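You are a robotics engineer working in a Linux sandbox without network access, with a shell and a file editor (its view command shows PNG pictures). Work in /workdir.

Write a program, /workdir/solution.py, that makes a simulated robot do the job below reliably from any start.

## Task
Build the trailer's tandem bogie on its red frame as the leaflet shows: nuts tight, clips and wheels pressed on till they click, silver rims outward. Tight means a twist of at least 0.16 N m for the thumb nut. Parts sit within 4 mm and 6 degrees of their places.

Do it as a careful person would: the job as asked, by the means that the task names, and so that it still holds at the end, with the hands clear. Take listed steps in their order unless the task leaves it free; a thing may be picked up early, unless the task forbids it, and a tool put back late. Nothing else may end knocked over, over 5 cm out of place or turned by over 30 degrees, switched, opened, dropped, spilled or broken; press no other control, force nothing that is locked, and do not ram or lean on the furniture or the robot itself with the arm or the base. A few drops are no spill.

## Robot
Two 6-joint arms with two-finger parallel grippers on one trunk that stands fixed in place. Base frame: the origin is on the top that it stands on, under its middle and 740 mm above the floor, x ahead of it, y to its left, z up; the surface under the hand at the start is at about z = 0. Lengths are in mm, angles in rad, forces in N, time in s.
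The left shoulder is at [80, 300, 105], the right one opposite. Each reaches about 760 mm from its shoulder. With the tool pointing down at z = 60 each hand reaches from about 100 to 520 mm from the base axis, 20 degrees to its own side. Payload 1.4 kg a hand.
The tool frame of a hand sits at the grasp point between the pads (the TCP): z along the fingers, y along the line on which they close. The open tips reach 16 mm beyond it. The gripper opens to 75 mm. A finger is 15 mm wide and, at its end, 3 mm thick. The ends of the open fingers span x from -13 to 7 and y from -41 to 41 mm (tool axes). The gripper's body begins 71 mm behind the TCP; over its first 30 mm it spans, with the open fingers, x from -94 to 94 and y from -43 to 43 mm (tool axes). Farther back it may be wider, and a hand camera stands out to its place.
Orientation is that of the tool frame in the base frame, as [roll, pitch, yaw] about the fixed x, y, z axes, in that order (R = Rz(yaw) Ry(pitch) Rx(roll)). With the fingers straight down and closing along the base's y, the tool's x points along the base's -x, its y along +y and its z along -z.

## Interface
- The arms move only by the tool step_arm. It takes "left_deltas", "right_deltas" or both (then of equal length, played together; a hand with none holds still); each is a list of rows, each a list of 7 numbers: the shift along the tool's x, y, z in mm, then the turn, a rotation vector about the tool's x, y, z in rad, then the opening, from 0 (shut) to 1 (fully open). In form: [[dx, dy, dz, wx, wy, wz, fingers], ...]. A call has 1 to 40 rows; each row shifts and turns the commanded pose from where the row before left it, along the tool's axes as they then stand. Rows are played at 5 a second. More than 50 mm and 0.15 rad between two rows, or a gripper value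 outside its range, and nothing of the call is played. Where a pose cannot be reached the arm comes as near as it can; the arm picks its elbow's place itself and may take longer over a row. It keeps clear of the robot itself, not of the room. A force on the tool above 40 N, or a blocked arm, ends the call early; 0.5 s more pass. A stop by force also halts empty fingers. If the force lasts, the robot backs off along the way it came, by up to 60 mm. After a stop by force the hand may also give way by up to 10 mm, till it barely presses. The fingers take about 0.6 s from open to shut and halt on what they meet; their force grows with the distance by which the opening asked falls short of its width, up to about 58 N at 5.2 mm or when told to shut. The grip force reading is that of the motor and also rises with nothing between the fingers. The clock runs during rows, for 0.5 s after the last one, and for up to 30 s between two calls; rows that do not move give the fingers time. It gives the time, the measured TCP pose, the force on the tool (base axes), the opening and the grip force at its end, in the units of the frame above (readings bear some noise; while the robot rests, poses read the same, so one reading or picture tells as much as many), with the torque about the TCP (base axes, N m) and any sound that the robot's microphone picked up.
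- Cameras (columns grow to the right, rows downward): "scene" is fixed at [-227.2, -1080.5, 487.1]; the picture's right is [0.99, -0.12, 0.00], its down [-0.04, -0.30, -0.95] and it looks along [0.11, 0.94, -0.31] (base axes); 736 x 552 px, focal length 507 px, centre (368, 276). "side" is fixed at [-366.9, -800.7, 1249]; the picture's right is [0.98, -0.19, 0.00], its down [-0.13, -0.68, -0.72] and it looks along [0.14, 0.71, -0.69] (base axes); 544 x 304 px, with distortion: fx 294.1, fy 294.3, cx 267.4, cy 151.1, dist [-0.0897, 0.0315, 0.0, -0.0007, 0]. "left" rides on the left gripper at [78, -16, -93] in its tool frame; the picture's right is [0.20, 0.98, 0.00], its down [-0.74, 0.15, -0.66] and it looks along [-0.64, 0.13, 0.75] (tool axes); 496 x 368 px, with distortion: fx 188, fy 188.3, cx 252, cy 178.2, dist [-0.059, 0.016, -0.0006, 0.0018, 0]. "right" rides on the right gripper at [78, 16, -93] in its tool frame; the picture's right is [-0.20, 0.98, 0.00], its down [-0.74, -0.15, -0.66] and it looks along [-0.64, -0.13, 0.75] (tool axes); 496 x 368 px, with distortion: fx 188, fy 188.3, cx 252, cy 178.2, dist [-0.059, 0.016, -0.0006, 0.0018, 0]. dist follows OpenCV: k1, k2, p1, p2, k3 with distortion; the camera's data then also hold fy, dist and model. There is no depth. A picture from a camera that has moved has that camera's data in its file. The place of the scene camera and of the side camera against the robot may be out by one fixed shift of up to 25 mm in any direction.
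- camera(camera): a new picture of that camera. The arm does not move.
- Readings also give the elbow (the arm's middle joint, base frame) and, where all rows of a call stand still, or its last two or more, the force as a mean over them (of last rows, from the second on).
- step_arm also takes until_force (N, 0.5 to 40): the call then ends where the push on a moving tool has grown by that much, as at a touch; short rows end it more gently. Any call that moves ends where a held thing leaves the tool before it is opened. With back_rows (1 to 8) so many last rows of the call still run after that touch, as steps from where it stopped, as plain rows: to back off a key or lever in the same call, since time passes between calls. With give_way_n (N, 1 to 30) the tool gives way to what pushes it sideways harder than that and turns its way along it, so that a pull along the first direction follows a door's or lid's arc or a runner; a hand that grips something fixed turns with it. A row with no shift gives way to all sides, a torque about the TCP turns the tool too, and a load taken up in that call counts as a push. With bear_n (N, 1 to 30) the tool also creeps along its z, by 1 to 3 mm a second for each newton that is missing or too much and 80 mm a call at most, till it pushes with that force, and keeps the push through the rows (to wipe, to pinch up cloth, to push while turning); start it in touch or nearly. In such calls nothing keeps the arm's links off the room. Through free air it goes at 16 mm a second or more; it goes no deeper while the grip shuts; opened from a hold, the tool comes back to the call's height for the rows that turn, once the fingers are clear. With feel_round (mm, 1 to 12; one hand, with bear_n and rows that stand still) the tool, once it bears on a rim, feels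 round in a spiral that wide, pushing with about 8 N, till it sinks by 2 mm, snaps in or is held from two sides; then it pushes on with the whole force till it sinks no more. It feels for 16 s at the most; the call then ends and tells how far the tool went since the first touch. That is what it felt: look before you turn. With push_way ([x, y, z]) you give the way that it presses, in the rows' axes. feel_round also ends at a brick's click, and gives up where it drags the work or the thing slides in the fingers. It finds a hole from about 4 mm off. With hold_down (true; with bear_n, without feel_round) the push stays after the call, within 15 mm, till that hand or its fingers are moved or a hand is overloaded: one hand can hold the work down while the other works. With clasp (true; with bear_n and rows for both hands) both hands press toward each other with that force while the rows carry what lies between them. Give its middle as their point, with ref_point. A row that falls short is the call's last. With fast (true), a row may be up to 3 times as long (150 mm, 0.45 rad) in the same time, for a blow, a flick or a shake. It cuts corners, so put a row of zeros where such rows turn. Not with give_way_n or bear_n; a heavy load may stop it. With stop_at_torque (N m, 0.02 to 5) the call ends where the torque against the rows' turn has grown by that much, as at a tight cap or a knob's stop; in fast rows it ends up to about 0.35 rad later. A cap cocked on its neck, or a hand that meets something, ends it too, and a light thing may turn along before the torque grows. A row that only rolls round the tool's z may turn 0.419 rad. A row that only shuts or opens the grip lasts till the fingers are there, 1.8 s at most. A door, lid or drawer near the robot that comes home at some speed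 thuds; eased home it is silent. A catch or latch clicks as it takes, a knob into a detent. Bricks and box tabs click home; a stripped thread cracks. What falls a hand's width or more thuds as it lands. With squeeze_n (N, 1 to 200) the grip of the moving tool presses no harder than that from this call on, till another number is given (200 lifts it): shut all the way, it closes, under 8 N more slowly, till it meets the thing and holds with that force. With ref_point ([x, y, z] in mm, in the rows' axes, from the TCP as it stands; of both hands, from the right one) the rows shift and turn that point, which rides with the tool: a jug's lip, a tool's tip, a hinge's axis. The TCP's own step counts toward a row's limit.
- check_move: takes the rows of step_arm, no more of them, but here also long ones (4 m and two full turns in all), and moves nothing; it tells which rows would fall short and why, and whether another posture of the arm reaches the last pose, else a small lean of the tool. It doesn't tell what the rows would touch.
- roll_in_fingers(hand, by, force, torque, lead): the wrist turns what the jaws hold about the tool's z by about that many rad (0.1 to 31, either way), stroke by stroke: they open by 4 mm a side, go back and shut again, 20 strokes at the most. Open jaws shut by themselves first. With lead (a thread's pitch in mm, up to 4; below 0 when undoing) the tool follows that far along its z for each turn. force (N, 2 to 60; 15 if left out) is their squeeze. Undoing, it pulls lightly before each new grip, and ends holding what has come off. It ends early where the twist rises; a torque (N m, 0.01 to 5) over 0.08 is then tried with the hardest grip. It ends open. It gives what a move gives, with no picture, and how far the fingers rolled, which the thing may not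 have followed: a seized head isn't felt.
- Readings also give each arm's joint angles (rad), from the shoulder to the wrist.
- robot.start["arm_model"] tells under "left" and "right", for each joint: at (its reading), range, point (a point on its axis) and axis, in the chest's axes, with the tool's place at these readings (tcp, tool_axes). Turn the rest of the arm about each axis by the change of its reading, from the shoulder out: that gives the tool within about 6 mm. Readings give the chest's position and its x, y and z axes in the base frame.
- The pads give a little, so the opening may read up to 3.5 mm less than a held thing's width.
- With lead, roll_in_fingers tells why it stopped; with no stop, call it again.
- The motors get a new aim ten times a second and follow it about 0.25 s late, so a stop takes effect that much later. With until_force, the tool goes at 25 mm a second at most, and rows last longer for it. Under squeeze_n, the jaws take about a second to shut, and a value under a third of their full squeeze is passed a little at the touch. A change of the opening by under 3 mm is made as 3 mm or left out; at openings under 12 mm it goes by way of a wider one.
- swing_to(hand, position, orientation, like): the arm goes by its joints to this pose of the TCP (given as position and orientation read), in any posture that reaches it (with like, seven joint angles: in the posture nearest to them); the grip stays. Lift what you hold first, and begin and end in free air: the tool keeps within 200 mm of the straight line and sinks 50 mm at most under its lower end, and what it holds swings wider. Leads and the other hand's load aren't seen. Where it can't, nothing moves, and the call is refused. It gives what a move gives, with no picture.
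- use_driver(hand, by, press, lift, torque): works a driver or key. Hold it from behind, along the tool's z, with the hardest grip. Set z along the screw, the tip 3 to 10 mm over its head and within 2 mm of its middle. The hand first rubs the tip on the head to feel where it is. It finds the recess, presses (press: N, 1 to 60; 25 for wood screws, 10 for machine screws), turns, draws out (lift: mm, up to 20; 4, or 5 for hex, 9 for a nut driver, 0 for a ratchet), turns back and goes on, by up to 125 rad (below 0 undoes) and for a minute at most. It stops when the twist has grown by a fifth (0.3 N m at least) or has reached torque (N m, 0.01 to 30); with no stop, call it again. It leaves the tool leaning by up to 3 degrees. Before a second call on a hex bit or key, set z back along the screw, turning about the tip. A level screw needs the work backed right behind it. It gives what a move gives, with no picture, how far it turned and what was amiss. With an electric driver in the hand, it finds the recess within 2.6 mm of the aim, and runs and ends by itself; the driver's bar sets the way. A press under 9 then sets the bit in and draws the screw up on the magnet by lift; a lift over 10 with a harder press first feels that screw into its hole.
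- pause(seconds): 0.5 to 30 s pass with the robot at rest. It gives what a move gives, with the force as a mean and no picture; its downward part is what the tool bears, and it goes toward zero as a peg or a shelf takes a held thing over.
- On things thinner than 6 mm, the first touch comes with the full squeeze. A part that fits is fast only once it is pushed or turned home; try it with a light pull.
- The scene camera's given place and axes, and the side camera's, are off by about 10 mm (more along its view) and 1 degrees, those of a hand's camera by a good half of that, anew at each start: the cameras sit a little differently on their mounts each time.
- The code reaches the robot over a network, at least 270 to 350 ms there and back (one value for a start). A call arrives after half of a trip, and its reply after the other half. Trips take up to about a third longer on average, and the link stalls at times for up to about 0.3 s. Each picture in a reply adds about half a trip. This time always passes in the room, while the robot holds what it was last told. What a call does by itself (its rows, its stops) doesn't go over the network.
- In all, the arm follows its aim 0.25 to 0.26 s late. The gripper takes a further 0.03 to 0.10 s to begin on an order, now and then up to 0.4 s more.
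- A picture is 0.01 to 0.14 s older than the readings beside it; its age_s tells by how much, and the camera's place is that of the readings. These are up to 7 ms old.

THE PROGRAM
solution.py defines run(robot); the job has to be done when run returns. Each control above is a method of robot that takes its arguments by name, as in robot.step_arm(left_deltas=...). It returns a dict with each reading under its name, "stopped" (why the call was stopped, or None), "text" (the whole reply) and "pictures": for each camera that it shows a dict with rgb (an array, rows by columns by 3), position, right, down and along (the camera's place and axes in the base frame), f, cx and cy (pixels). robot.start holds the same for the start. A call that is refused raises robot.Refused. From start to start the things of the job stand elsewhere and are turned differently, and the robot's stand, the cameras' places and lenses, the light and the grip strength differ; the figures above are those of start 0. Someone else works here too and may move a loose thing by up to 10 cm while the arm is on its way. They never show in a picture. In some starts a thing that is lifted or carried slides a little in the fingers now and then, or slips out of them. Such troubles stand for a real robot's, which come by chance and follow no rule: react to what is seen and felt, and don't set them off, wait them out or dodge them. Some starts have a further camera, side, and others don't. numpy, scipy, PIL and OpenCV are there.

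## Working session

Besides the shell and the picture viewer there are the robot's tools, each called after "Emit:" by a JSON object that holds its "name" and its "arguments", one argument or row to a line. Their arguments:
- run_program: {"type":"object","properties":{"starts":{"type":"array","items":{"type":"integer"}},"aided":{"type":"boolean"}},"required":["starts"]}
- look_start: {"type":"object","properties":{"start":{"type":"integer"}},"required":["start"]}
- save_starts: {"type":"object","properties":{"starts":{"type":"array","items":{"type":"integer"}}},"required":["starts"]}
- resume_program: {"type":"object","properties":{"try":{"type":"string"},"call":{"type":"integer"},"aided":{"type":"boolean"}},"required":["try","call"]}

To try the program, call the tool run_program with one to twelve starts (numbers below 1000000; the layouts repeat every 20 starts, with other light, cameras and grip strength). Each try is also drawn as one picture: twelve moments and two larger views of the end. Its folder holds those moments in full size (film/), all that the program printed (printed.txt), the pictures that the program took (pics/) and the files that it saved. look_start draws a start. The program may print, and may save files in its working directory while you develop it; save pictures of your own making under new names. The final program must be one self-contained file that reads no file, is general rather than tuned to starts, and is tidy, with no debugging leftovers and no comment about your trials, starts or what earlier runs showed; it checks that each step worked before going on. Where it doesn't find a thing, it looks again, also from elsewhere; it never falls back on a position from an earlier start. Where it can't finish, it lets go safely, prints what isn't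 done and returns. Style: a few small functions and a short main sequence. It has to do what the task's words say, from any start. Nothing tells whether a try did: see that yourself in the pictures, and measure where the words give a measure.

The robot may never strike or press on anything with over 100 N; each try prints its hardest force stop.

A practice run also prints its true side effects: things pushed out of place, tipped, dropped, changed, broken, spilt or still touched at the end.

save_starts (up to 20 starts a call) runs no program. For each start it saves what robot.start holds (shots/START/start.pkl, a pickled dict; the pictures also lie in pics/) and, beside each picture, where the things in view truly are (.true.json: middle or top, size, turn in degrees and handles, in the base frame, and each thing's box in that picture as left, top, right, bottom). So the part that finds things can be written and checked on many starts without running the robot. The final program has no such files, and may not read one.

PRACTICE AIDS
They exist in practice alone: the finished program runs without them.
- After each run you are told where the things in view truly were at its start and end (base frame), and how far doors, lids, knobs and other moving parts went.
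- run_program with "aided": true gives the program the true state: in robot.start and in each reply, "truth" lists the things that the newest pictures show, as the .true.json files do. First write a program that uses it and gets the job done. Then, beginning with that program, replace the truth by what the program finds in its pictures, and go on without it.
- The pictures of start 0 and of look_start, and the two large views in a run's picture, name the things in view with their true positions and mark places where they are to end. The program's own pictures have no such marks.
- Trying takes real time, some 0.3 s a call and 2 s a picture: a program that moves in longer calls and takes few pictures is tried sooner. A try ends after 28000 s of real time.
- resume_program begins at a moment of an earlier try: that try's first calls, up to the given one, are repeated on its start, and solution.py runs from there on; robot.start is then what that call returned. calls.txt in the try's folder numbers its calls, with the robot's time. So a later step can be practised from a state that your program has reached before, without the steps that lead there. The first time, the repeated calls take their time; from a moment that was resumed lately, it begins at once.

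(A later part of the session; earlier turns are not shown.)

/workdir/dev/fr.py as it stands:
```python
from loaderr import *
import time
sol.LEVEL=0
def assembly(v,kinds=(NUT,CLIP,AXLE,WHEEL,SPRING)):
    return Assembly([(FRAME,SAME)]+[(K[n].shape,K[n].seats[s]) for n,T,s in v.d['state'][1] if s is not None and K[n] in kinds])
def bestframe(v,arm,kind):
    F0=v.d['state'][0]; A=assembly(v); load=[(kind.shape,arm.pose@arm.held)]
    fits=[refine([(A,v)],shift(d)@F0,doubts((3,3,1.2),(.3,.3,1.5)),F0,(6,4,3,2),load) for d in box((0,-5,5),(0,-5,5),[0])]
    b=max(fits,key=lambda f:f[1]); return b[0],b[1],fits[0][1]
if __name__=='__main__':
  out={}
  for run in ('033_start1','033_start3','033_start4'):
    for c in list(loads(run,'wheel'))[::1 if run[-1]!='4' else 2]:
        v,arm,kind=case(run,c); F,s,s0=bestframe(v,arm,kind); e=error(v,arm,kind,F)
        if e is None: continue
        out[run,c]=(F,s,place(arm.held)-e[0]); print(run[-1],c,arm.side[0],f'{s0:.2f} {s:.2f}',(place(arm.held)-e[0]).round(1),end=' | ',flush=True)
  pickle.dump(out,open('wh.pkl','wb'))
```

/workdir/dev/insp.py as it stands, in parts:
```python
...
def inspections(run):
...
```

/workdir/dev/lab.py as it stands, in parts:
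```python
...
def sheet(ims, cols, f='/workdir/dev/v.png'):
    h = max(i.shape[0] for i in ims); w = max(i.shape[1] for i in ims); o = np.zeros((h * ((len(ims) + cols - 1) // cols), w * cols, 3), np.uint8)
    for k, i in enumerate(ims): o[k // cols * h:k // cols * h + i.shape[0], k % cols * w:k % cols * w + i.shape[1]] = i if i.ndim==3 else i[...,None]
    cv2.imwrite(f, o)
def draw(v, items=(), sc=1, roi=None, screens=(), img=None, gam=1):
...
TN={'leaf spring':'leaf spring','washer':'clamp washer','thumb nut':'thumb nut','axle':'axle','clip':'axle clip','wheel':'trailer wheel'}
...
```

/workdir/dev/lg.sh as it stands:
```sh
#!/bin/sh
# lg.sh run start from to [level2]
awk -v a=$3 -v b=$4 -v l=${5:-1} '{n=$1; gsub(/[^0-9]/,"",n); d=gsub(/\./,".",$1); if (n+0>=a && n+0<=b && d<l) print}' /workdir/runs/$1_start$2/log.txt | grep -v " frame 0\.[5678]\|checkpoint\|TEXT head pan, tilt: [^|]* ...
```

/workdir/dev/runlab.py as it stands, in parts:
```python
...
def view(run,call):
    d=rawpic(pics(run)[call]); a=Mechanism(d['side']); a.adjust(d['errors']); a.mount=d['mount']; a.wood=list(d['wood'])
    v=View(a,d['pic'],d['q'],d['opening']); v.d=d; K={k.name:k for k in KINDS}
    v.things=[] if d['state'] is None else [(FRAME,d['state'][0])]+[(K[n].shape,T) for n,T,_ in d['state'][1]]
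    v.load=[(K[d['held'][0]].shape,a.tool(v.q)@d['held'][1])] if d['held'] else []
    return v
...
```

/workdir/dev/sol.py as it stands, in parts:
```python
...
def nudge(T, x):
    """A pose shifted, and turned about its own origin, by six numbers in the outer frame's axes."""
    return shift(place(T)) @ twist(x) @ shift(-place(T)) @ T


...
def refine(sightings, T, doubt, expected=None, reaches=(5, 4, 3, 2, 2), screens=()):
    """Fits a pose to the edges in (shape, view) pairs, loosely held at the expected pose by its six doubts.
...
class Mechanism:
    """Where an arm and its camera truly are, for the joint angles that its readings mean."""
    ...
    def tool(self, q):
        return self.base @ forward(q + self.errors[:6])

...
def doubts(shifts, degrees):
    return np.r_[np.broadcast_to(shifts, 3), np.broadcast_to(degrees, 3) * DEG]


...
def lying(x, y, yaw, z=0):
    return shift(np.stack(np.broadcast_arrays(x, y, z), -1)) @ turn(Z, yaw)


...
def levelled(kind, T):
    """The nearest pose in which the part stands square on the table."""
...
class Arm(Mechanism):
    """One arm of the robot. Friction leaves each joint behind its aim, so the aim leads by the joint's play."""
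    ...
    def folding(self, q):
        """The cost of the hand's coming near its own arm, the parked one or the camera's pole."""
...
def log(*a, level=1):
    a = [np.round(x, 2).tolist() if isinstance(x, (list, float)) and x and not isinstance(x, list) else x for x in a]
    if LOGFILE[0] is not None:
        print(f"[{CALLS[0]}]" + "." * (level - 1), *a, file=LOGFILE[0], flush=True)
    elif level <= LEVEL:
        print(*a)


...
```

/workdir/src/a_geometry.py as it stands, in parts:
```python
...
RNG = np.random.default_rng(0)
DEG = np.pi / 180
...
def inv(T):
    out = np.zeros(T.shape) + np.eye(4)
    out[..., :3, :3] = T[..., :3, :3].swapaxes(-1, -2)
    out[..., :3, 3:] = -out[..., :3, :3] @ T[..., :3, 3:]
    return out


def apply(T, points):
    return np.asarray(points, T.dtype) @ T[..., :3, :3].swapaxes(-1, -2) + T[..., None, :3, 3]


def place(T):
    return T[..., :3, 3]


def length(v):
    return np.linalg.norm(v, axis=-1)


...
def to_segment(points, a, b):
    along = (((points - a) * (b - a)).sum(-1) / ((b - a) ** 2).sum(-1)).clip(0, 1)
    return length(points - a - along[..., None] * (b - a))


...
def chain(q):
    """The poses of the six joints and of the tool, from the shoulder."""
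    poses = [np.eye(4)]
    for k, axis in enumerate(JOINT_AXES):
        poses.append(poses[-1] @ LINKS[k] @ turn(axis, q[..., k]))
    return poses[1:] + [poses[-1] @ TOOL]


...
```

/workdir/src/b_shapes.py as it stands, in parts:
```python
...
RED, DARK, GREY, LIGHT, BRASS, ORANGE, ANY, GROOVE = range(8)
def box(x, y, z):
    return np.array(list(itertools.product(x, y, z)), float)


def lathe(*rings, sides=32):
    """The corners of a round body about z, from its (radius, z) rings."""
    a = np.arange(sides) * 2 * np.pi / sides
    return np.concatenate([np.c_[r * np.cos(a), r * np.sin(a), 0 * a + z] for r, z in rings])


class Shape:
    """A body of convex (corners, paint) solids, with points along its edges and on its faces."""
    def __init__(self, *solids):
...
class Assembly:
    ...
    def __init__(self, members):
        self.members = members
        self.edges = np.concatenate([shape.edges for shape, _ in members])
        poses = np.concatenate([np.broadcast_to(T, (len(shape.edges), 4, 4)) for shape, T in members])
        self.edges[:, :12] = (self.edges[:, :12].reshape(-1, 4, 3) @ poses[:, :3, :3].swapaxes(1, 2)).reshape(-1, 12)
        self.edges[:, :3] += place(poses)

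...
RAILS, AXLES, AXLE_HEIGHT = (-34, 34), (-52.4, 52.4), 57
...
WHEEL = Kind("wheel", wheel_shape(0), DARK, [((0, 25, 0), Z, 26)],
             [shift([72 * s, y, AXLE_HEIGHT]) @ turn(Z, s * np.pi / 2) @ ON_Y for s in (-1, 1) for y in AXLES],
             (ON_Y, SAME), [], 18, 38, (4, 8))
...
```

View /workdir/dev/v.png

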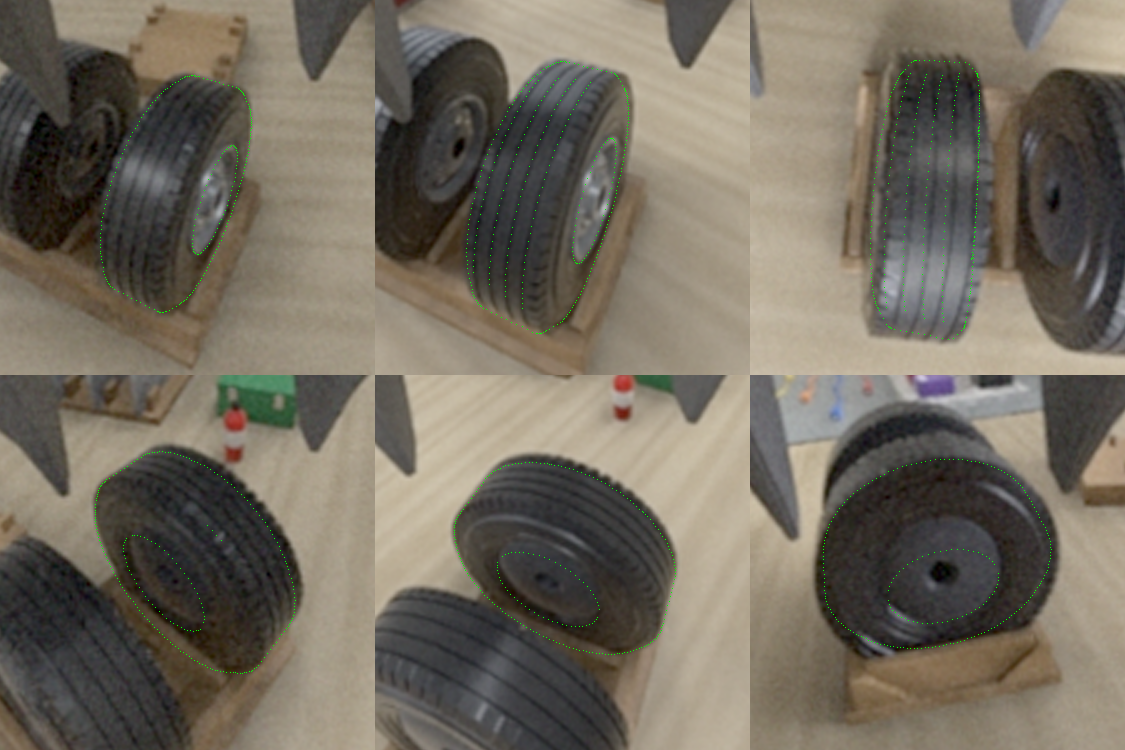

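```bash
cd /workdir/dev; export OMP_NUM_THREADS=1; cat > wp.py <<'E'
from insp import *
D=[]
for run in ('033_start1','033_start3','033_start4'):
    for c,cs,kind,side,p,q,p0,t,tr in inspections(run):
        if kind is not WHEEL: continue
        V=[view(run,k) for k in cs]; own=min([x for x in V[0].things if x[0] is WHEEL.shape],key=lambda x:length(place(x[1])-p0)); scr=[x for x in V[0].things if x is not own and length(place(x[1])-p0)<x[0].radius+90]
        T=levelled(WHEEL,own[1]); T[:3,3]=t; D.append([V,scr,T,t,run[9:],c])
def mk(p):
    r1,r2,z2,z3,R,rh,zh,rb,zb=p
    solids=[(lathe((r1,-13),(r2,-z2),(R,-z3),(R,z3),(r2,z2),(r1,13),sides=40),DARK)]
    solids+=[(lathe((rh,12*s),(rh,13.3*s)),ANY) for s in(1,-1)]+[(lathe((rb,12*s),(rb,13.6*s),sides=16),DARK) for s in (1,-1)]
    sh=Shape(*solids); g=lathe(*[(R,5.1*k) for k in (-1.5,-.5,.5,1.5)],sides=135); out=g*[1,1,0]/R
    sh.edges=np.r_[sh.edges,np.c_[g,2*np.cross(Z,out),out,out,np.full(len(out),GROOVE)]]; return sh
def fitall(sh,multi=False):
    S=[]
    for d in D:
        V,scr,T=d[:3]; starts=[T]+[nudge(T,RNG.standard_normal(6)*doubts(2,(0,0,2))) for _ in range(12*multi)]
        T,s,_=max([refine([(sh,v) for v in V],T0,doubts((9,9,5),(.5,.5,20)),T0,(4,3,2,2),scr) for T0 in starts],key=lambda f:f[1]); S.append(s)
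        if multi: d[2]=T
    return np.mean(S)
if __name__=='__main__':
    p=np.array([34,39.6,12.3,9,43,21,13.3,4,13.6]); best=fitall(mk(p),True); print(best)
    for rnd in range(3):
        best=fitall(mk(p))
        for k,st in ((1,1),(2,.3),(3,1),(4,.3),(0,2),(5,.6),(7,.4)):
            for sg in (1,-1):
                while True:
                    q=p.copy(); q[k]+=sg*st
                    if q[1]>q[4]-.1 or q[2]>12.95 or q[3]>q[2]-.1 or q[0]>q[1]-.1: break
                    s=fitall(mk(q))
                    if s<=best+.001: break
                    p,best=q,s
        print(p,best,fitall(mk(p),True),flush=True)
    print([(d[4],d[5],(place(d[2])-d[3]).round(1).tolist()) for d in D])
    sh=mk(p); sheet([draw(v,[(sh,D[k][2])],sc=2.5,roi=(150,150),gam=.6,screens=D[k][1]) for j in (0,1) for k in (0,5,11) for v in [D[k][0][j]]],3)
E
python wp.py
```

```text
0.6338510821516763
[32.  40.6 12.3 10.  43.  21.  13.3  4.  13.6] 0.6759305358302041 0.6817466389766327
[32.  40.6 12.3 10.  43.  21.  13.3  4.  13.6] 0.6885769961218161 0.6965921479528798
[32.  40.6 12.3 10.  43.  21.  13.3  4.  13.6] 0.6989921371804048 0.700010754289317
[('1', 947, [-0.7, -2.0, 2.2]), ('1', 1109, [-0.2, -1.3, 1.9]), ('1', 1182, [-0.2, 1.4, -0.3]), ('1', 1188, [-1.0, 2.0, -0.2]), ('1', 1411, [-2.0, 2.3, 0.9]), ('3', 798, [0.9, -3.1, 1.8]), ('3', 814, [2.6, -4.2, -2.8]), ('3', 970, [-1.7, -1.2, 1.8]), ('3', 1024, [-2.2, 2.2, -0.6]), ('3', 1090, [-2.0, 1.9, 0.5]), ('4', 800, [-0.1, -2.6, 1.9]), ('4', 860, [0.7, 3.4, -0.2]), ('4', 866, [0.0, -2.0, 2.2]), ('4', 1055, [0.3, 0.1, 0.3]), ('4', 1227, [-0.1, 1.1, -0.3]), ('4', 1380, [-0.1, 2.0, -0.2]), ('4', 1558, [0.1, 0.1, 0.2])]
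```

View /workdir/dev/v.png

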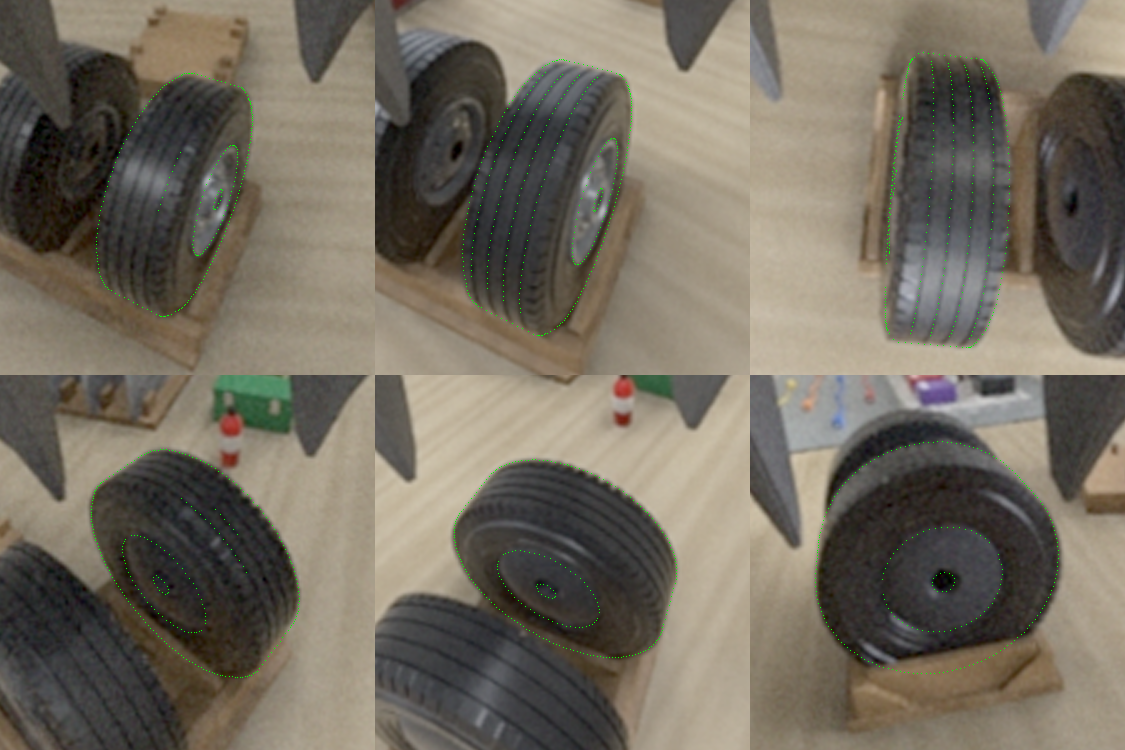

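```bash
cd /workdir/dev; export OMP_NUM_THREADS=1; W=190 ./lg.sh 033 6 45 135 1 | grep -v "found" | head -32; echo; W=210 ./lg.sh 033 13 125 200 1 | grep -v "load\|choose\|TROUBLE the arm fell"; echo; W=200 ./lg.sh 033 7 470 510 1
```

```text
[47] pair (291.6,181.3,45.7 yaw -153 z [-0.45, 0.89, -0.0]) 0.61
[47] pair (267.2,-318.6,47.9 yaw -1 z [-0.01, -1.0, -0.0]) 0.59
[47] shine 0.49 -0.09 0 (304.6,155.6,45.7 yaw -153 z [-0.45, 0.89, -0.0])
[47] shine 0.48 0.0 0 (278.7,206.9,45.7 yaw -153 z [-0.45, 0.89, -0.0])
[47] shine 0.0 -0.09 0 (267.5,-289.9,47.9 yaw -1 z [-0.01, -1.0, -0.0])
[47] shine 0.34 -0.48 0 (267.0,-347.3,47.9 yaw -1 z [-0.01, -1.0, -0.0])
[47] choose leaf spring [[60.0, 60.0], [60.0, 60.0]] stops 441
[47] slanted 7.2 Grip(width=np.float64(19.0), mounts=False, slant=np.float64(0.7853981633974483))
[48] route 0 35.0
[52] inspect leaf spring left (637.4,334.0,17.5 yaw 83 z [0.11, -0.81, 0.58]) 0.66 [-3.4 0.1 4.4]
[52] choose leaf spring [[60.0, 60.0], [60.0, 60.0]] stops 441
[52] slanted 6.9 Grip(width=np.float64(19.0), mounts=False, slant=np.float64(0.7853981633974483))
[55] hover leaf spring 0.45 [-0.3 0.2 0. ] [-0.2 -0.1 0.3] (631.5,337.0,26.4 yaw 131 z [0.52, -0.1, -0.85])
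[62] gripped -0.5 12.9 [0.1 0. -0.5]
[62] drop inf 17.7 (150.0,70.0,11.0 yaw 60 z [0.0, 0.0, 1.0]) 2.0
[66] load 0.48 0.37 [-1.3 0.1 -0.3] [0.1 -1.5 0.1] 12.9
[79] choose leaf spring [[1.4, 1.5], [60.0, 60.0]] stops 0
[79] route 11 20.0
[81] route 23 37.0
[85] inspect leaf spring right (149.8,66.9,10.2 yaw -120 z [-0.0, 0.0, 1.0]) 0.78 [-2.5 -0.2 -0.8]
[85] choose leaf spring [[1.1, 1.2], [60.0, 60.0]] stops 0
[87] hover leaf spring 0.74 [0. 0. -0.2] [0. 0.1 0.1] (149.0,67.4,19.2 yaw -30 z [0.0, -0.0, -1.0])
[92] gripped -0.2 13.3 [-0.3 0. -0.2]
[95] load 0.7 0.67 [0.1 -0.1 -0.4] [-0.2 -0.5 -0. ] 13.3
[112] led in leaf spring 0 0 4.9 [-0. 0. 1.7] [-1.1, -0.6, 6.4] (259.7,-111.4,62.2 yaw -150 z [-0.0, -0.01, -1.0])
[116] SEATED leaf spring 0 0.69 [0.3 -0.1 -1.5] [0.5 -1.1 -0.5]
[116] choose leaf spring [[60.0]] stops 452
[116] slanted 10.3 Grip(width=np.float64(21.5), mounts=False, slant=np.float64(0.5235987755982988))
[120] inspect leaf spring right (372.3,-580.4,16.9 yaw 0 z [-0.0, -0.0, -1.0]) 0.47 [0.9 -19.7 -12.1]
[120] choose leaf spring [[60.0]] stops 452
[120] slanted 142.0 Grip(width=np.float64(19.0), mounts=False, slant=np.float64(-0.2617993877991494))
[120] TROUBLE no grip on the leaf spring

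[127] SEATED leaf spring 1 0.54 [-0.3 -0. 0.8] [0.1 -0.4 -0.1]
[132] inspect washer left (144.3,193.1,4.4 yaw -82 z [0.0, 0.0, 1.0]) 0.84 [-1.1 -0.5 0.4]
[133] TEXT left hand out of reach, approached as far as the arm can: row 11 (row 11: the arm would meet the robot's body; short by 7.0 mm and 0.0 rad)
[134] route 28 31.0
[135] TEXT stops so far: 1 | stopped in row 37 (left hand): the arm was blocked (hand on the robot's body)
[135] TROUBLE stopped in row 37 (left hand): the arm was blocked (hand on the robot's body)
[141] TEXT left hand out of reach, approached as far as the arm can: row 24 (row 24: the arm would meet the robot's body; short by 4.0 mm and 0.017 rad) | stops so far: 1
[148] inspect washer left (144.8,193.4,3.7 yaw 168 z [-0.0, 0.0, 1.0]) 0.84 [0.4 0.3 -0.7]
[151] hover washer 0.75 [-0.2 0.7 -0.2] [-0.1 -0. 0. ] (143.4,190.7,17.5 yaw 63 z [0.08, 0.15, -0.98])
[158] gripped 2.0 16.6 [0.2 0. 2. ]
[178] led in washer 1 0 0.1 [0.6 0.7 0.1] [2.3, -2.4, 3.4] (301.1,-49.1,71.1 yaw -119 z [-0.09, -0.16, -0.98])
[182] SEATED washer 1 0.71 [0.6 0.5 0.7] [0.4 0.1 0. ]
[183] TEXT stops so far: 2 | stopped in row 32 (left hand): the arm was blocked (arm near the robot's body)
[183] TROUBLE stopped in row 32 (left hand): the arm was blocked (arm near the robot's body)
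[190] inspect washer left (206.8,279.0,2.3 yaw -130 z [-0.0, -0.0, 1.0]) 0.79 [-0.9 1.4 -1. ]
[192] TEXT left hand out of reach, approached as far as the arm can: row 8 (row 8: the arm would meet the robot's body; short by 7.0 mm and 0.0 rad) | stops so far: 2
[193] route 8 29.0
[197] TEXT left hand out of reach, approached as far as the arm can: row 37 (row 37: the arm would meet the robot's body; short by 7.0 mm and 0.017 rad) | stops so far: 2

[472] SEATED thumb nut 1 0.77 [-0. 0. 0.] [-0.2 0.6 0. ]
[472] choose axle [[0.9, 0.9], [0.5, 0.5]] stops 0
[472] route 35 54.0
[478] inspect axle right (276.8,-301.8,16.5 yaw 127 z [0.8, 0.6, -0.0]) 0.71 [-0.1 -0.2 0.6]
[478] choose axle [[0.6, 0.6], [0.2, 0.2]] stops 0
[480] hover axle 0.57 [0.8 -0.2 0.4] [0.1 -0.4 -0.2] (275.9,-302.4,28.5 yaw -143 z [0.14, 0.1, -0.98])
[486] gripped -0.5 9.4 [-0. 0. -0.5]
[488] TEXT stopped in row 4 (right hand): the held thing left the tool
[488] TROUBLE stopped in row 4 (right hand): the held thing left the tool
[489] choose axle [[8.6, 0.6]] stops 0
[493] inspect axle right (383.4,-108.2,15.4 yaw 91 z [1.0, 0.02, 0.0]) 0.76 [1. -1.3 -0.5]
[493] choose axle [[8.7, 0.6]] stops 0
[495] hover axle 0.64 [-0.3 -0.7 0.1] [-0.3 -0. -0.1] (384.4,-108.2,27.4 yaw -179 z [0.0, 0.0, -1.0])
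[501] gripped -0.3 9.4 [-0.4 0. -0.3]
[506] load 0.45 0.46 [0.6 -0.1 -0.5] [0.1 -0.2 0. ] 9.4
```

```bash
cd /workdir; ls shots/13/pics shots/2/pics runs/033_start13 | grep -v pkl | head -30; cd dev; python - <<'E'
import cv2,glob,numpy as np,json
for s in range(20):
    for f in glob.glob(f'/workdir/shots/{s}/pics/*scene.json')+glob.glob(f'/workdir/shots/{s}/pics/*side.json'):
        j=json.load(open(f)); print(s,f[-10:-5],np.round(j['position']).tolist(),end='; ')
E
```

```text
runs/033_start13:
calls.txt
film
film.png
log.txt
pics
printed.txt
solution.py

shots/13/pics:
000_left.json
000_left.png
000_left.true.json
000_right.json
000_right.png
000_right.true.json
000_scene.json
000_scene.png
000_scene.true.json
000_side.json
000_side.png
000_side.true.json

shots/2/pics:
000_left.json
000_left.png
000_left.true.json
000_right.json
000_right.png
000_right.true.json
0 scene [-227.0, -1080.0, 487.0]; 0 _side [-367.0, -801.0, 1249.0]; 1 scene [-1596.0, -1088.0, 870.0]; 1 _side [676.0, -794.0, 708.0]; 2 scene [-1377.0, -1144.0, 1018.0]; 2 _side [-541.0, -1076.0, 794.0]; 3 scene [-55.0, 12.0, 614.0]; 3 _side [-1501.0, -1166.0, 954.0]; 4 scene [-52.0, -8.0, 617.0]; 4 _side [-443.0, -1130.0, 721.0]; 5 scene [-1378.0, -815.0, 1373.0]; 5 _side [-220.0, -950.0, 798.0]; 6 scene [-1068.0, -626.0, 1398.0]; 6 _side [-510.0, -1170.0, 1478.0]; 7 scene [631.0, -1194.0, 571.0]; 7 _side [-388.0, -715.0, 1399.0]; 8 scene [402.0, -968.0, 540.0]; 8 _side [-1531.0, -379.0, 1251.0]; 9 scene [-1023.0, -996.0, 1446.0]; 9 _side [-1470.0, -401.0, 1253.0]; 10 scene [-944.0, -1057.0, 758.0]; 10 _side [-201.0, -1178.0, 617.0]; 11 scene [-1752.0, -615.0, 1356.0]; 11 _side [-309.0, -1153.0, 1353.0]; 12 scene [-1264.0, -336.0, 1472.0]; 12 _side [-1822.0, -1074.0, 1453.0]; 13 scene [-38.0, -1012.0, 645.0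]; 13 _side [-1210.0, -497.0, 1385.0]; 14 scene [-1238.0, -863.0, 1491.0]; 14 _side [-501.0, -762.0, 1289.0]; 15 scene [-1803.0, -1044.0, 788.0]; 15 _side [-191.0, -1163.0, 688.0]; 16 scene [-1468.0, -488.0, 1128.0]; 16 _side [-179.0, -1195.0, 1294.0]; 17 scene [-293.0, -1110.0, 473.0]; 17 _side [-1166.0, -591.0, 1300.0]; 18 scene [540.0, -574.0, 1281.0]; 18 _side [-1357.0, -920.0, 798.0]; 19 scene [332.0, -1293.0, 723.0]; 19 _side [-500.0, -1077.0, 640.0]; 
```

```bash
cd /workdir/dev; export OMP_NUM_THREADS=1; python - <<'E'
from lab import *
import json
ims=[]
for f in ('/workdir/shots/7/pics/000_scene','/workdir/shots/18/pics/000_scene'):
    im=cv2.imread(f+'.png'); j=json.load(open(f+'.json')); R=np.array([j['right'],j['down'],j['along']]); sc=2
    px=lambda P:(((np.array(P)-j['position'])@R.T)[...,:2]/((np.array(P)-j['position'])@R.T)[...,2:]*j['f']+[j['cx'],j['cy']])*sc
    im=cv2.resize(im,None,fx=sc,fy=sc,interpolation=cv2.INTER_CUBIC)
    for P in ([60,300,105],[60,-300,105],[60,300,0],[60,-300,0],[0,0,0],[0,0,400],[144,193,0],[160,300,0],[160,-300,0],[100,0,0]): cv2.circle(im,tuple(px(P).astype(int).tolist()),3,(0,255,0),-1)
    c=px([100,0,200]); ims.append(cv2.getRectSubPix(im,(640,700),tuple(c.tolist())))
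sheet(ims,2)
E
tail -n +130 ../runs/033_start13/calls.txt | head -8 | cut -c1-250
```

```text
130 243.6 s step_arm
131 249.2 s step_arm
132 249.6 s camera
133 253.0 s step_arm
134 254.4 s step_arm
135 262.7 s step_arm
136 264.1 s step_arm
137 265.8 s step_arm
```

View /workdir/dev/v.png

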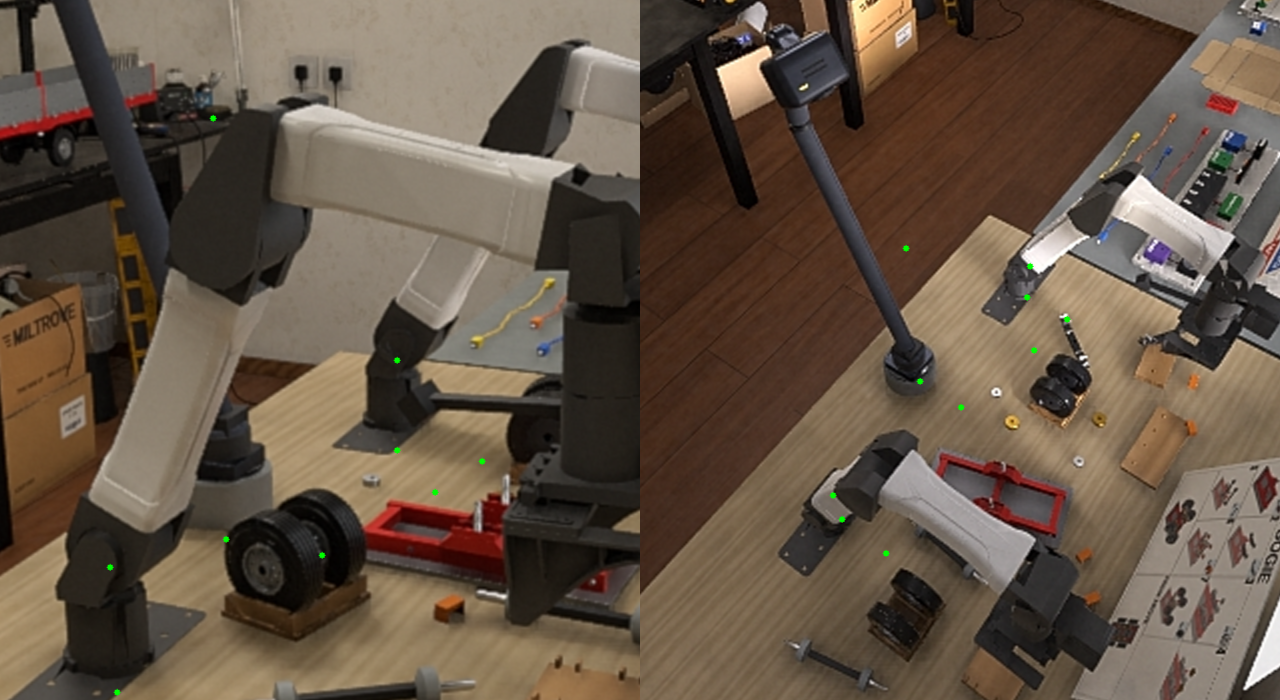

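```bash
cd /workdir/dev; export OMP_NUM_THREADS=1; python - <<'E'
from lab import *
d=pickle.load(open('self.pkl','rb')); print(type(d),len(d)); print(d[0] if isinstance(d,list) else [ (type(x),getattr(x,'shape',len(x))) for x in d])
E
grep -l "check_move" ../runs/0*/solution.py | head; f=$(grep -l "check_move" ../runs/0*/solution.py | tail -1); grep -n -B12 -A12 "check_move" $f | tail -50
```

```text
<class 'tuple'> 2
[(<class 'numpy.ndarray'>, (2175, 6)), (<class 'numpy.ndarray'>, (125, 6))]
../runs/028_start0/solution.py
1-import sys; sys.path.insert(0,'/workdir/dev')
2-from sol import *
3-import pickle,time
4-def run(robot):
5-    out=[]; side='left'; m=Mechanism(side); r=robot.start; rng=np.random.default_rng(1)
6-    T = shift(r[side + "_position"]); T[:3, :3] = Rotation.from_euler("xyz", r[side + "_orientation"]).as_matrix(); c=inverse(inv(m.shoulder) @ T)
7-    q=rng.uniform(LOWER+.05,UPPER-.05,(400000,6)); q[:,0]=rng.uniform(-1.7,1.2,len(q)); T=m.tool(q); p=place(T)
8-    ok=(T[:,2,2]<-.4)&(p[:,2]>15)&(p[:,2]<200)&(q[:,2]>.45)&(p[:,0]>40)
9-    near=ok&(length(p[:,:2]-[60,300])<230); pole=ok&(length(p[:,:2])<220)
10-    Q=np.r_[q[near][:220],q[pole][:140],q[ok&(p[:,1]>50)&~near&~pole][:100]]
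11-    for g in Q:
12-        P=forward(np.linspace(c,g,41)); rows=np.c_[untwist(inv(P[:-1])@P[1:]),np.ones(40)].tolist()
13:        try: t=robot.check_move(left_deltas=rows)
14-        except robot.Refused as e: t={'text':'REF '+str(e)}
15-        out.append((c,g,t))
16-    pickle.dump(out,open('log.pkl','wb'))
17-    r=robot.step_arm(left_deltas=[[0,0,0,0,0,0,1]]); print(r.keys(), list(r['pictures']))
```

```bash
cd /workdir/dev; export OMP_NUM_THREADS=1; cat > selfc.py <<'E'
from lab import *
import re
out=pickle.load(open('/workdir/runs/028_start0/log.pkl','rb'))
G,B=pickle.load(open('self.pkl','rb'))
a=Arm.__new__(Arm); Mechanism.__init__(a,'left')
if __name__=='__main__':
    import collections
    print(collections.Counter(re.sub(r'[\d.]+','#',t['text'])[:110] for _,_,t in out).most_common(6))
    def gaps(q):
        poses=[a.base@T for T in chain(q)]
        balls=apply(poses[-1],[place(a.mount),-90*Z,0*Z,[-80,0,-90],[-44,0,-166],[-44,0,-240]]); s,e=place(poses[1])[...,None,:],place(poses[2])[...,None,:]
        return np.stack([to_segment(balls,s,e),to_segment(balls,s*[1,1,0],s),to_segment(balls,0*Z,400*Z)],1)
    g,b=gaps(G),gaps(B); print('good min\n',g.min(0).round(),'\n',np.percentile(g,1,axis=0).round())
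    print('folding bad',np.sort(a.folding(B)).round(1)); print('good',np.percentile(a.folding(G),[50,80,90,95,99,100]))
    print((B[a.folding(B)<2]/DEG).round()[:30]); print(place(a.tool(B[a.folding(B)<2])).round()[:30].tolist())
E
python selfc.py
```

```text
[('every row is in reach', 335), ("left hand would fall short: row # (row #: the arm would meet the robot's body; short by # mm and # rad; no cle", 14), ("left hand would fall short: row #, #, #, # (row #: the arm would meet the robot's body; short by # mm and # ra", 14), ("left hand would fall short: row #, # (row #: the arm would meet the robot's body; short by # mm and # rad; no ", 12), ("left hand would fall short: row #, #, #, #, #, # (row #: the arm would meet the robot's body; short by # mm an", 12), ("left hand would fall short: row #, #, #, #, # (row #: the arm would meet the robot's body; short by # mm and #", 10)]
good min
 [[43. 81. 65. 74. 79. 94.]
 [50. 84. 41. 74. 79. 99.]
 [ 8. 54. 56. 17. 26.  7.]] 
 [[ 55. 100.  91.  98. 101. 127.]
 [ 66. 102.  85.  97. 101. 132.]
 [ 56. 100.  95.  91.  92.  75.]]
folding bad [ 0.   0.   0.   0.   0.   0.   0.   0.   0.   0.   0.   0.2  0.2  0.2  0.3  0.9  1.   1.   1.2  1.4  1.6  1.7  1.7  1.8  1.8  2.1  2.2  2.3  2.3  2.4  2.5  2.7  2.8  2.9  3.   3.   3.   3.   3.1
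  3.2  3.7  3.7  3.8  3.8  3.8  4.4  4.6  5.   5.   5.1  5.2  5.3  5.5  5.5  5.6  5.6  5.7  5.8  5.9  6.1  6.1  6.1  6.1  6.1  6.1  6.2  6.2  6.2  6.2  6.2  6.4  6.4  6.7  6.8  6.8  6.8  6.9  6.9
  7.   7.   7.   7.   7.   7.1  7.1  7.2  7.3  7.4  7.6  7.8  8.   8.1  8.3  8.3  8.4  8.4  8.4  8.5  8.7  8.7  8.8  9.   9.   9.   9.1  9.1  9.3  9.5  9.5  9.5  9.6  9.9  9.9 10.  10.  10.2 10.9
 10.9 11.1 11.7 11.7 12.8 17.  17.1 20.1]
good [ 0.    1.04  4.4   6.28 10.58 19.36]
[[  46.  -43.  171.   39.   63. -104.]
 [  37.  -44.  137.   78.   -2.  -75.]
 [   6.  -65.  138.   79.    6.   91.]
 [ -61.   10.  136.   79.  -43.  -84.]
 [  41.  -58.  163.   21.   -9.   18.]
 [  27.    3.  143.   74.   34.  -86.]
 [ -32.   25.  125.   83.   28.   -7.]
 [  10.  -49.  165.   61.  -63.  109.]
 [ -75.  -30.  149.   71.  -41.   74.]
 [ -33.  -58.  141.   80.  -41.   82.]
 [  10.  -42.  145.   72.   15.  -76.]
 [ -30.  -74.  148.   71.  -46.   91.]
 [  25.    6.  133.   73.  -15.   46.]
 [ -59.  -43.  148.   66.  -15. -112.]
 [  20.  -50.  142.   75.  -13.   83.]
 [ -65.  -54.  137.   85.  -13.   73.]
 [ -38.  -28.  137.   79.  -17.  -94.]
 [ -22.  -18.  150.   66.   32.  -75.]
 [ -80.   -4.  133.    9.   28.   69.]
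 [ -32.   25.  125.   83.   28.   -7.]
 [ -22.  -18.  150.   66.   32.  -75.]
 [ -76.  -12.  133.   79.   13.   88.]
 [ -56.  -36.  149.   62.   17.  109.]
 [ -73.  -32.  156.   15.   -0.  -10.]
 [ -95.  -51.  170.   25.  -21.   95.]]
[[255.0, 260.0, 89.0], [170.0, 336.0, 101.0], [169.0, 337.0, 129.0], [175.0, 262.0, 40.0], [197.0, 472.0, 68.0], [203.0, 228.0, 55.0], [107.0, 174.0, 65.0], [118.0, 481.0, 116.0], [219.0, 249.0, 100.0], [201.0, 377.0, 169.0], [180.0, 235.0, 83.0], [202.0, 392.0, 173.0], [125.0, 412.0, 46.0], [138.0, 178.0, 51.0], [139.0, 413.0, 105.0], [165.0, 263.0, 126.0], [154.0, 236.0, 70.0], [97.0, 150.0, 60.0], [83.0, -81.0, 74.0], [107.0, 174.0, 65.0], [97.0, 150.0, 60.0], [96.0, 183.0, 59.0], [135.0, 171.0, 35.0], [123.0, 65.0, 34.0], [144.0, 103.0, 36.0]]
```

```bash
cd /workdir/dev; export OMP_NUM_THREADS=1; python - <<'E'
from selfc import *
from scipy.optimize import minimize
def gap(q,P,p):
    poses=[a.base@T for T in chain(q)]; balls=apply(poses[-1],P); s,e=place(poses[1])[...,None,:],place(poses[2])[...,None,:]
    return np.stack([to_segment(balls,s,e)-p[0],to_segment(balls,np.array([60,300,0]),np.array([60,300,p[4]]))-p[1],to_segment(balls,0*Z,np.array([-p[5],0,400]))-p[2],to_segment(balls,0*Z,p[6]*Z)-p[3]],1).min((1,2))
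def pts(x): return np.array([[x[0],-16,x[1]],[x[2],x[3],x[4]],[x[2],-x[3],x[4]],[x[5],x[6],x[7]],[x[5],-x[6],x[7]],[0,x[8],0],[0,-x[8],0],[-44,0,x[9]]])
x0=np.array([90,-100,-80,35,-80,-20,35,-80,35,-166, 45,50,30,55,110,100,80.])
def loss(x):
    g,b=gap(G,pts(x),x[10:]),gap(B,pts(x),x[10:]); return np.logaddexp(0,-g/3).mean()*3+np.logaddexp(0,b/3).mean()+(((x-x0)/40)**2).sum()*.01
x=minimize(loss,x0,method='Powell',options=dict(maxfev=6000)).x; print(x.round(),loss(x0),loss(x))
g,b=gap(G,pts(x),x[10:]),gap(B,pts(x),x[10:]); print(np.sort(b)[::-1][:30].round(),np.percentile(g,[0,1,2,5,10,20]).round())
print((B[b>6]/DEG).round(),place(a.tool(B[b>6])).round())
E
```

```text
[  77. -114.  -77.   44.  -68.   -2.   51.  -76.   43. -172.   66.   87.   43.   78.   70.   84.   42.] 5.729174512359492 1.121873072796158
[25. 18. 15. 11. 11.  6.  6.  5.  5.  4.  4.  3.  3.  2.  2.  1.  1.  1.  1.  1.  0.  0. -1. -1. -1. -1. -1. -1. -1. -2.] [-34. -11.  -8.  -2.   3.  13.]
[[-61.  10. 136.  79. -43. -84.]
 [-32.  25. 125.  83.  28.  -7.]
 [ 37.  17. 126.  81.  -2. -17.]
 [-32.  25. 125.  83.  28.  -7.]
 [-56. -36. 149.  62.  17. 109.]
 [-73. -32. 156.  15.  -0. -10.]
 [-95. -51. 170.  25. -21.  95.]] [[175. 262.  40.]
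 [107. 174.  65.]
 [139. 351.  55.]
 [107. 174.  65.]
 [135. 171.  35.]
 [123.  65.  34.]
 [144. 103.  36.]]
```

```bash
cd /workdir/dev; export OMP_NUM_THREADS=1; python - <<'E'
from lab import *
import json
def things(s):
    out=[]
    for f in glob.glob(f'/workdir/shots/{s}/pics/*.true.json'):
        j=json.load(open(f)); j=j if isinstance(j,list) else j.get('things',j)
        for t in j:
            if 'centre' in t and not any(t['name']==u['name'] and length(np.array(t['centre'])-u['centre'])<3 for u in out): out.append(t)
    return out
names=set()
for s in range(20):
    T=things(s); fr=[t for t in T if 'frame' in t['name']][0]; F=lying(*fr['centre'][:2],fr['yaw']*DEG); row=[]
    for t in T:
        names.add((t['name'],tuple(t['size'])))
        if t['name'] in TN.values() or t is fr: continue
        sx,sy,sz=t['size']; top=t['centre'][2]+sz/2
        if top<14: continue
        P=apply(inv(F)@lying(*t['centre'][:2],t['yaw']*DEG),box(np.linspace(-sx/2,sx/2,40),np.linspace(-sy/2,sy/2,40),[0]))
        half=np.sqrt(max(43**2-max(57-top,0)**2,0)); k=abs(abs(P[:,1])-52.4)<half+2
        if k.any() and abs(P[k,0]).min()<135: row.append((t['name'],round(top),round(P[k,0][abs(P[k,0]).argmin()])))
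    print(s,fr['centre'][:2],fr['yaw'],row)
print(names)
E
```

```text
0 [296.0, -6.0] -89.0 []
1 [370.0, -70.0] -90.0 []
2 [191.0, -101.0] 16.0 []
3 [362.0, -78.0] -87.0 []
4 [309.0, -134.0] 117.0 []
5 [401.0, 66.0] -82.0 []
6 [241.0, -81.0] 119.0 []
7 [277.0, -17.0] -93.0 []
8 [453.0, -30.0] -4.0 []
9 [254.0, -120.0] 80.0 []
10 [370.0, -70.0] -90.0 []
11 [462.0, 13.0] -176.0 []
12 [370.0, -70.0] -90.0 []
13 [304.0, -75.0] 94.0 []
14 [198.0, -22.0] 178.0 []
15 [346.0, -66.0] 93.0 []
16 [370.0, -20.0] -90.0 []
17 [387.0, -25.0] 96.0 []
18 [273.0, -113.0] 106.0 []
19 [370.0, -77.0] -89.0 []
{('axle clip', (14.0, 24.0, 15.0)), ('bogie frame', (110.0, 250.0, 70.0)), ('axle rest', (70.0, 80.0, 26.0)), ('leaf spring', (14.0, 128.0, 22.0)), ('model fire extinguisher', (14.0, 14.0, 43.0)), ('spring rest', (90.0, 60.0, 24.0)), ('wheel cradle', (100.0, 80.0, 22.0)), ('trailer wheel', (86.0, 86.0, 26.0)), ('peg board', (150.0, 72.0, 16.0)), ('thumb nut', (25.0, 25.0, 11.0)), ('axle', (120.0, 32.0, 32.0)), ('clamp washer', (18.0, 18.0, 8.0))}
```

```bash
cd /workdir/dev; export OMP_NUM_THREADS=1; cat > lay2.py <<'E'
from lab import *
import json
def things(s):
    out=[]
    for f in glob.glob(f'/workdir/shots/{s}/pics/*.true.json'):
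        j=json.load(open(f)); j=j if isinstance(j,list) else j.get('things',j)
        for t in j:
            if 'centre' in t and not any(t['name']==u['name'] and length(np.array(t['centre'])-u['centre'])<3 for u in out): out.append(t)
    return out
if __name__=='__main__':
  ims=[]
  for s in (0,4,8,11,2,14):
    im=np.full((440,330,3),255,np.uint8); px=lambda P:(np.c_[600-P[:,0],520-P[:,1]][:,::-1]*[.34,.7]).astype(np.int32); px=lambda P:(np.c_[P[:,0]-40,440-P[:,1]]*.5).astype(np.int32)
    for t in things(s):
        sx,sy,sz=t['size']; 
        if 'trailer wheel' in t['name']: continue
        T=lying(*t['centre'][:2],t['yaw']*DEG); cv2.polylines(im,[px(apply(T,np.array([[1,1,0],[1,-1,0],[-1,-1,0],[-1,1,0]])*[sx/2,sy/2,0]))],True,(0,0,255) if 'frame' in t['name'] else (0,130,0) if 'cradle' in t['name'] else (0,0,0))
        if 'frame' in t['name']:
            for a in(1,-1):
                for y in AXLES: cv2.polylines(im,[px(apply(T,np.array([[59*a,y-27,0],[59*a,y+27,0],[120*a,y+27,0],[120*a,y-27,0]])))],True,(255,0,0))
    cv2.putText(im,str(s),(5,15),0,.5,(0,0,0)); ims.append(im)
  sheet(ims,3); print([t for t in things(4) if 'cradle' in t['name'] or 'rest' in t['name']])
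E
python lay2.py
```

```text
[]
```

View /workdir/dev/v.png

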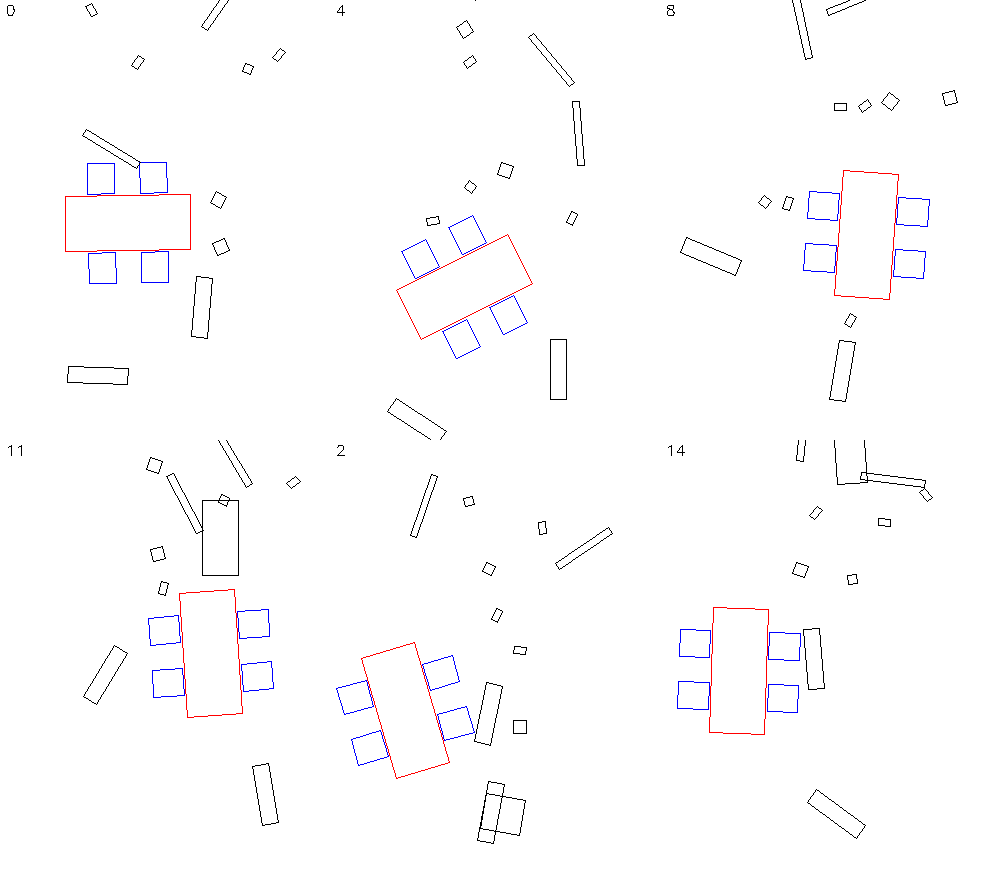

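```bash
cd /workdir/dev; export OMP_NUM_THREADS=1; python - <<'E'
from lay2 import *
print([t for s in range(20) for t in things(s) if 'cradle' in t['name']][:1])
for s in range(20):
    T=things(s); fr=[t for t in T if 'frame' in t['name']][0]; F=lying(*fr['centre'][:2],fr['yaw']*DEG); row=[]
    W=np.array([t['centre'] for t in T if 'trailer wheel' in t['name']],float)
    for i,j in itertools.combinations(range(len(W)),2):
        if length(W[i]-W[j])>62: continue
        d=W[i]-W[j]; C=lying(*(W[i]+W[j])[:2]/2,np.arctan2(d[1],d[0]))
        P=apply(inv(F)@C,box(np.linspace(-50,50,40),np.linspace(-40,40,40),[0])); k=abs(abs(P[:,1])-52.4)<27
        if k.any() and abs(P[k,0]).min()<140: row.append(P[k][abs(P[k,0]).argmin()][:2].round())
    print(s,len(W),row,end='; ')
E
python runlab.py 033_start4 905:n:z 942:n:z
```

```text
[{'name': 'wheel cradle', 'centre': [290.0, -339.0, 11.0], 'size': [100.0, 80.0, 22.0], 'yaw': -113.0, 'tilt': 0, 'foot_top_z': [0.0, 22.0], 'box': [214, 221, 254, 250]}]
0 4 [array([ 79., -72.])]; 1 4 []; 2 4 []; 3 4 []; 4 4 [array([-109.,   54.])]; 5 4 []; 6 4 []; 7 4 [array([109., -78.])]; 8 4 []; 9 4 [array([-139.,  -78.])]; 10 4 []; 11 4 []; 12 4 []; 13 4 []; 14 4 []; 15 4 [array([119.,  79.])]; 16 4 [array([137., -77.])]; 17 4 []; 18 4 []; 19 4 []; 
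```

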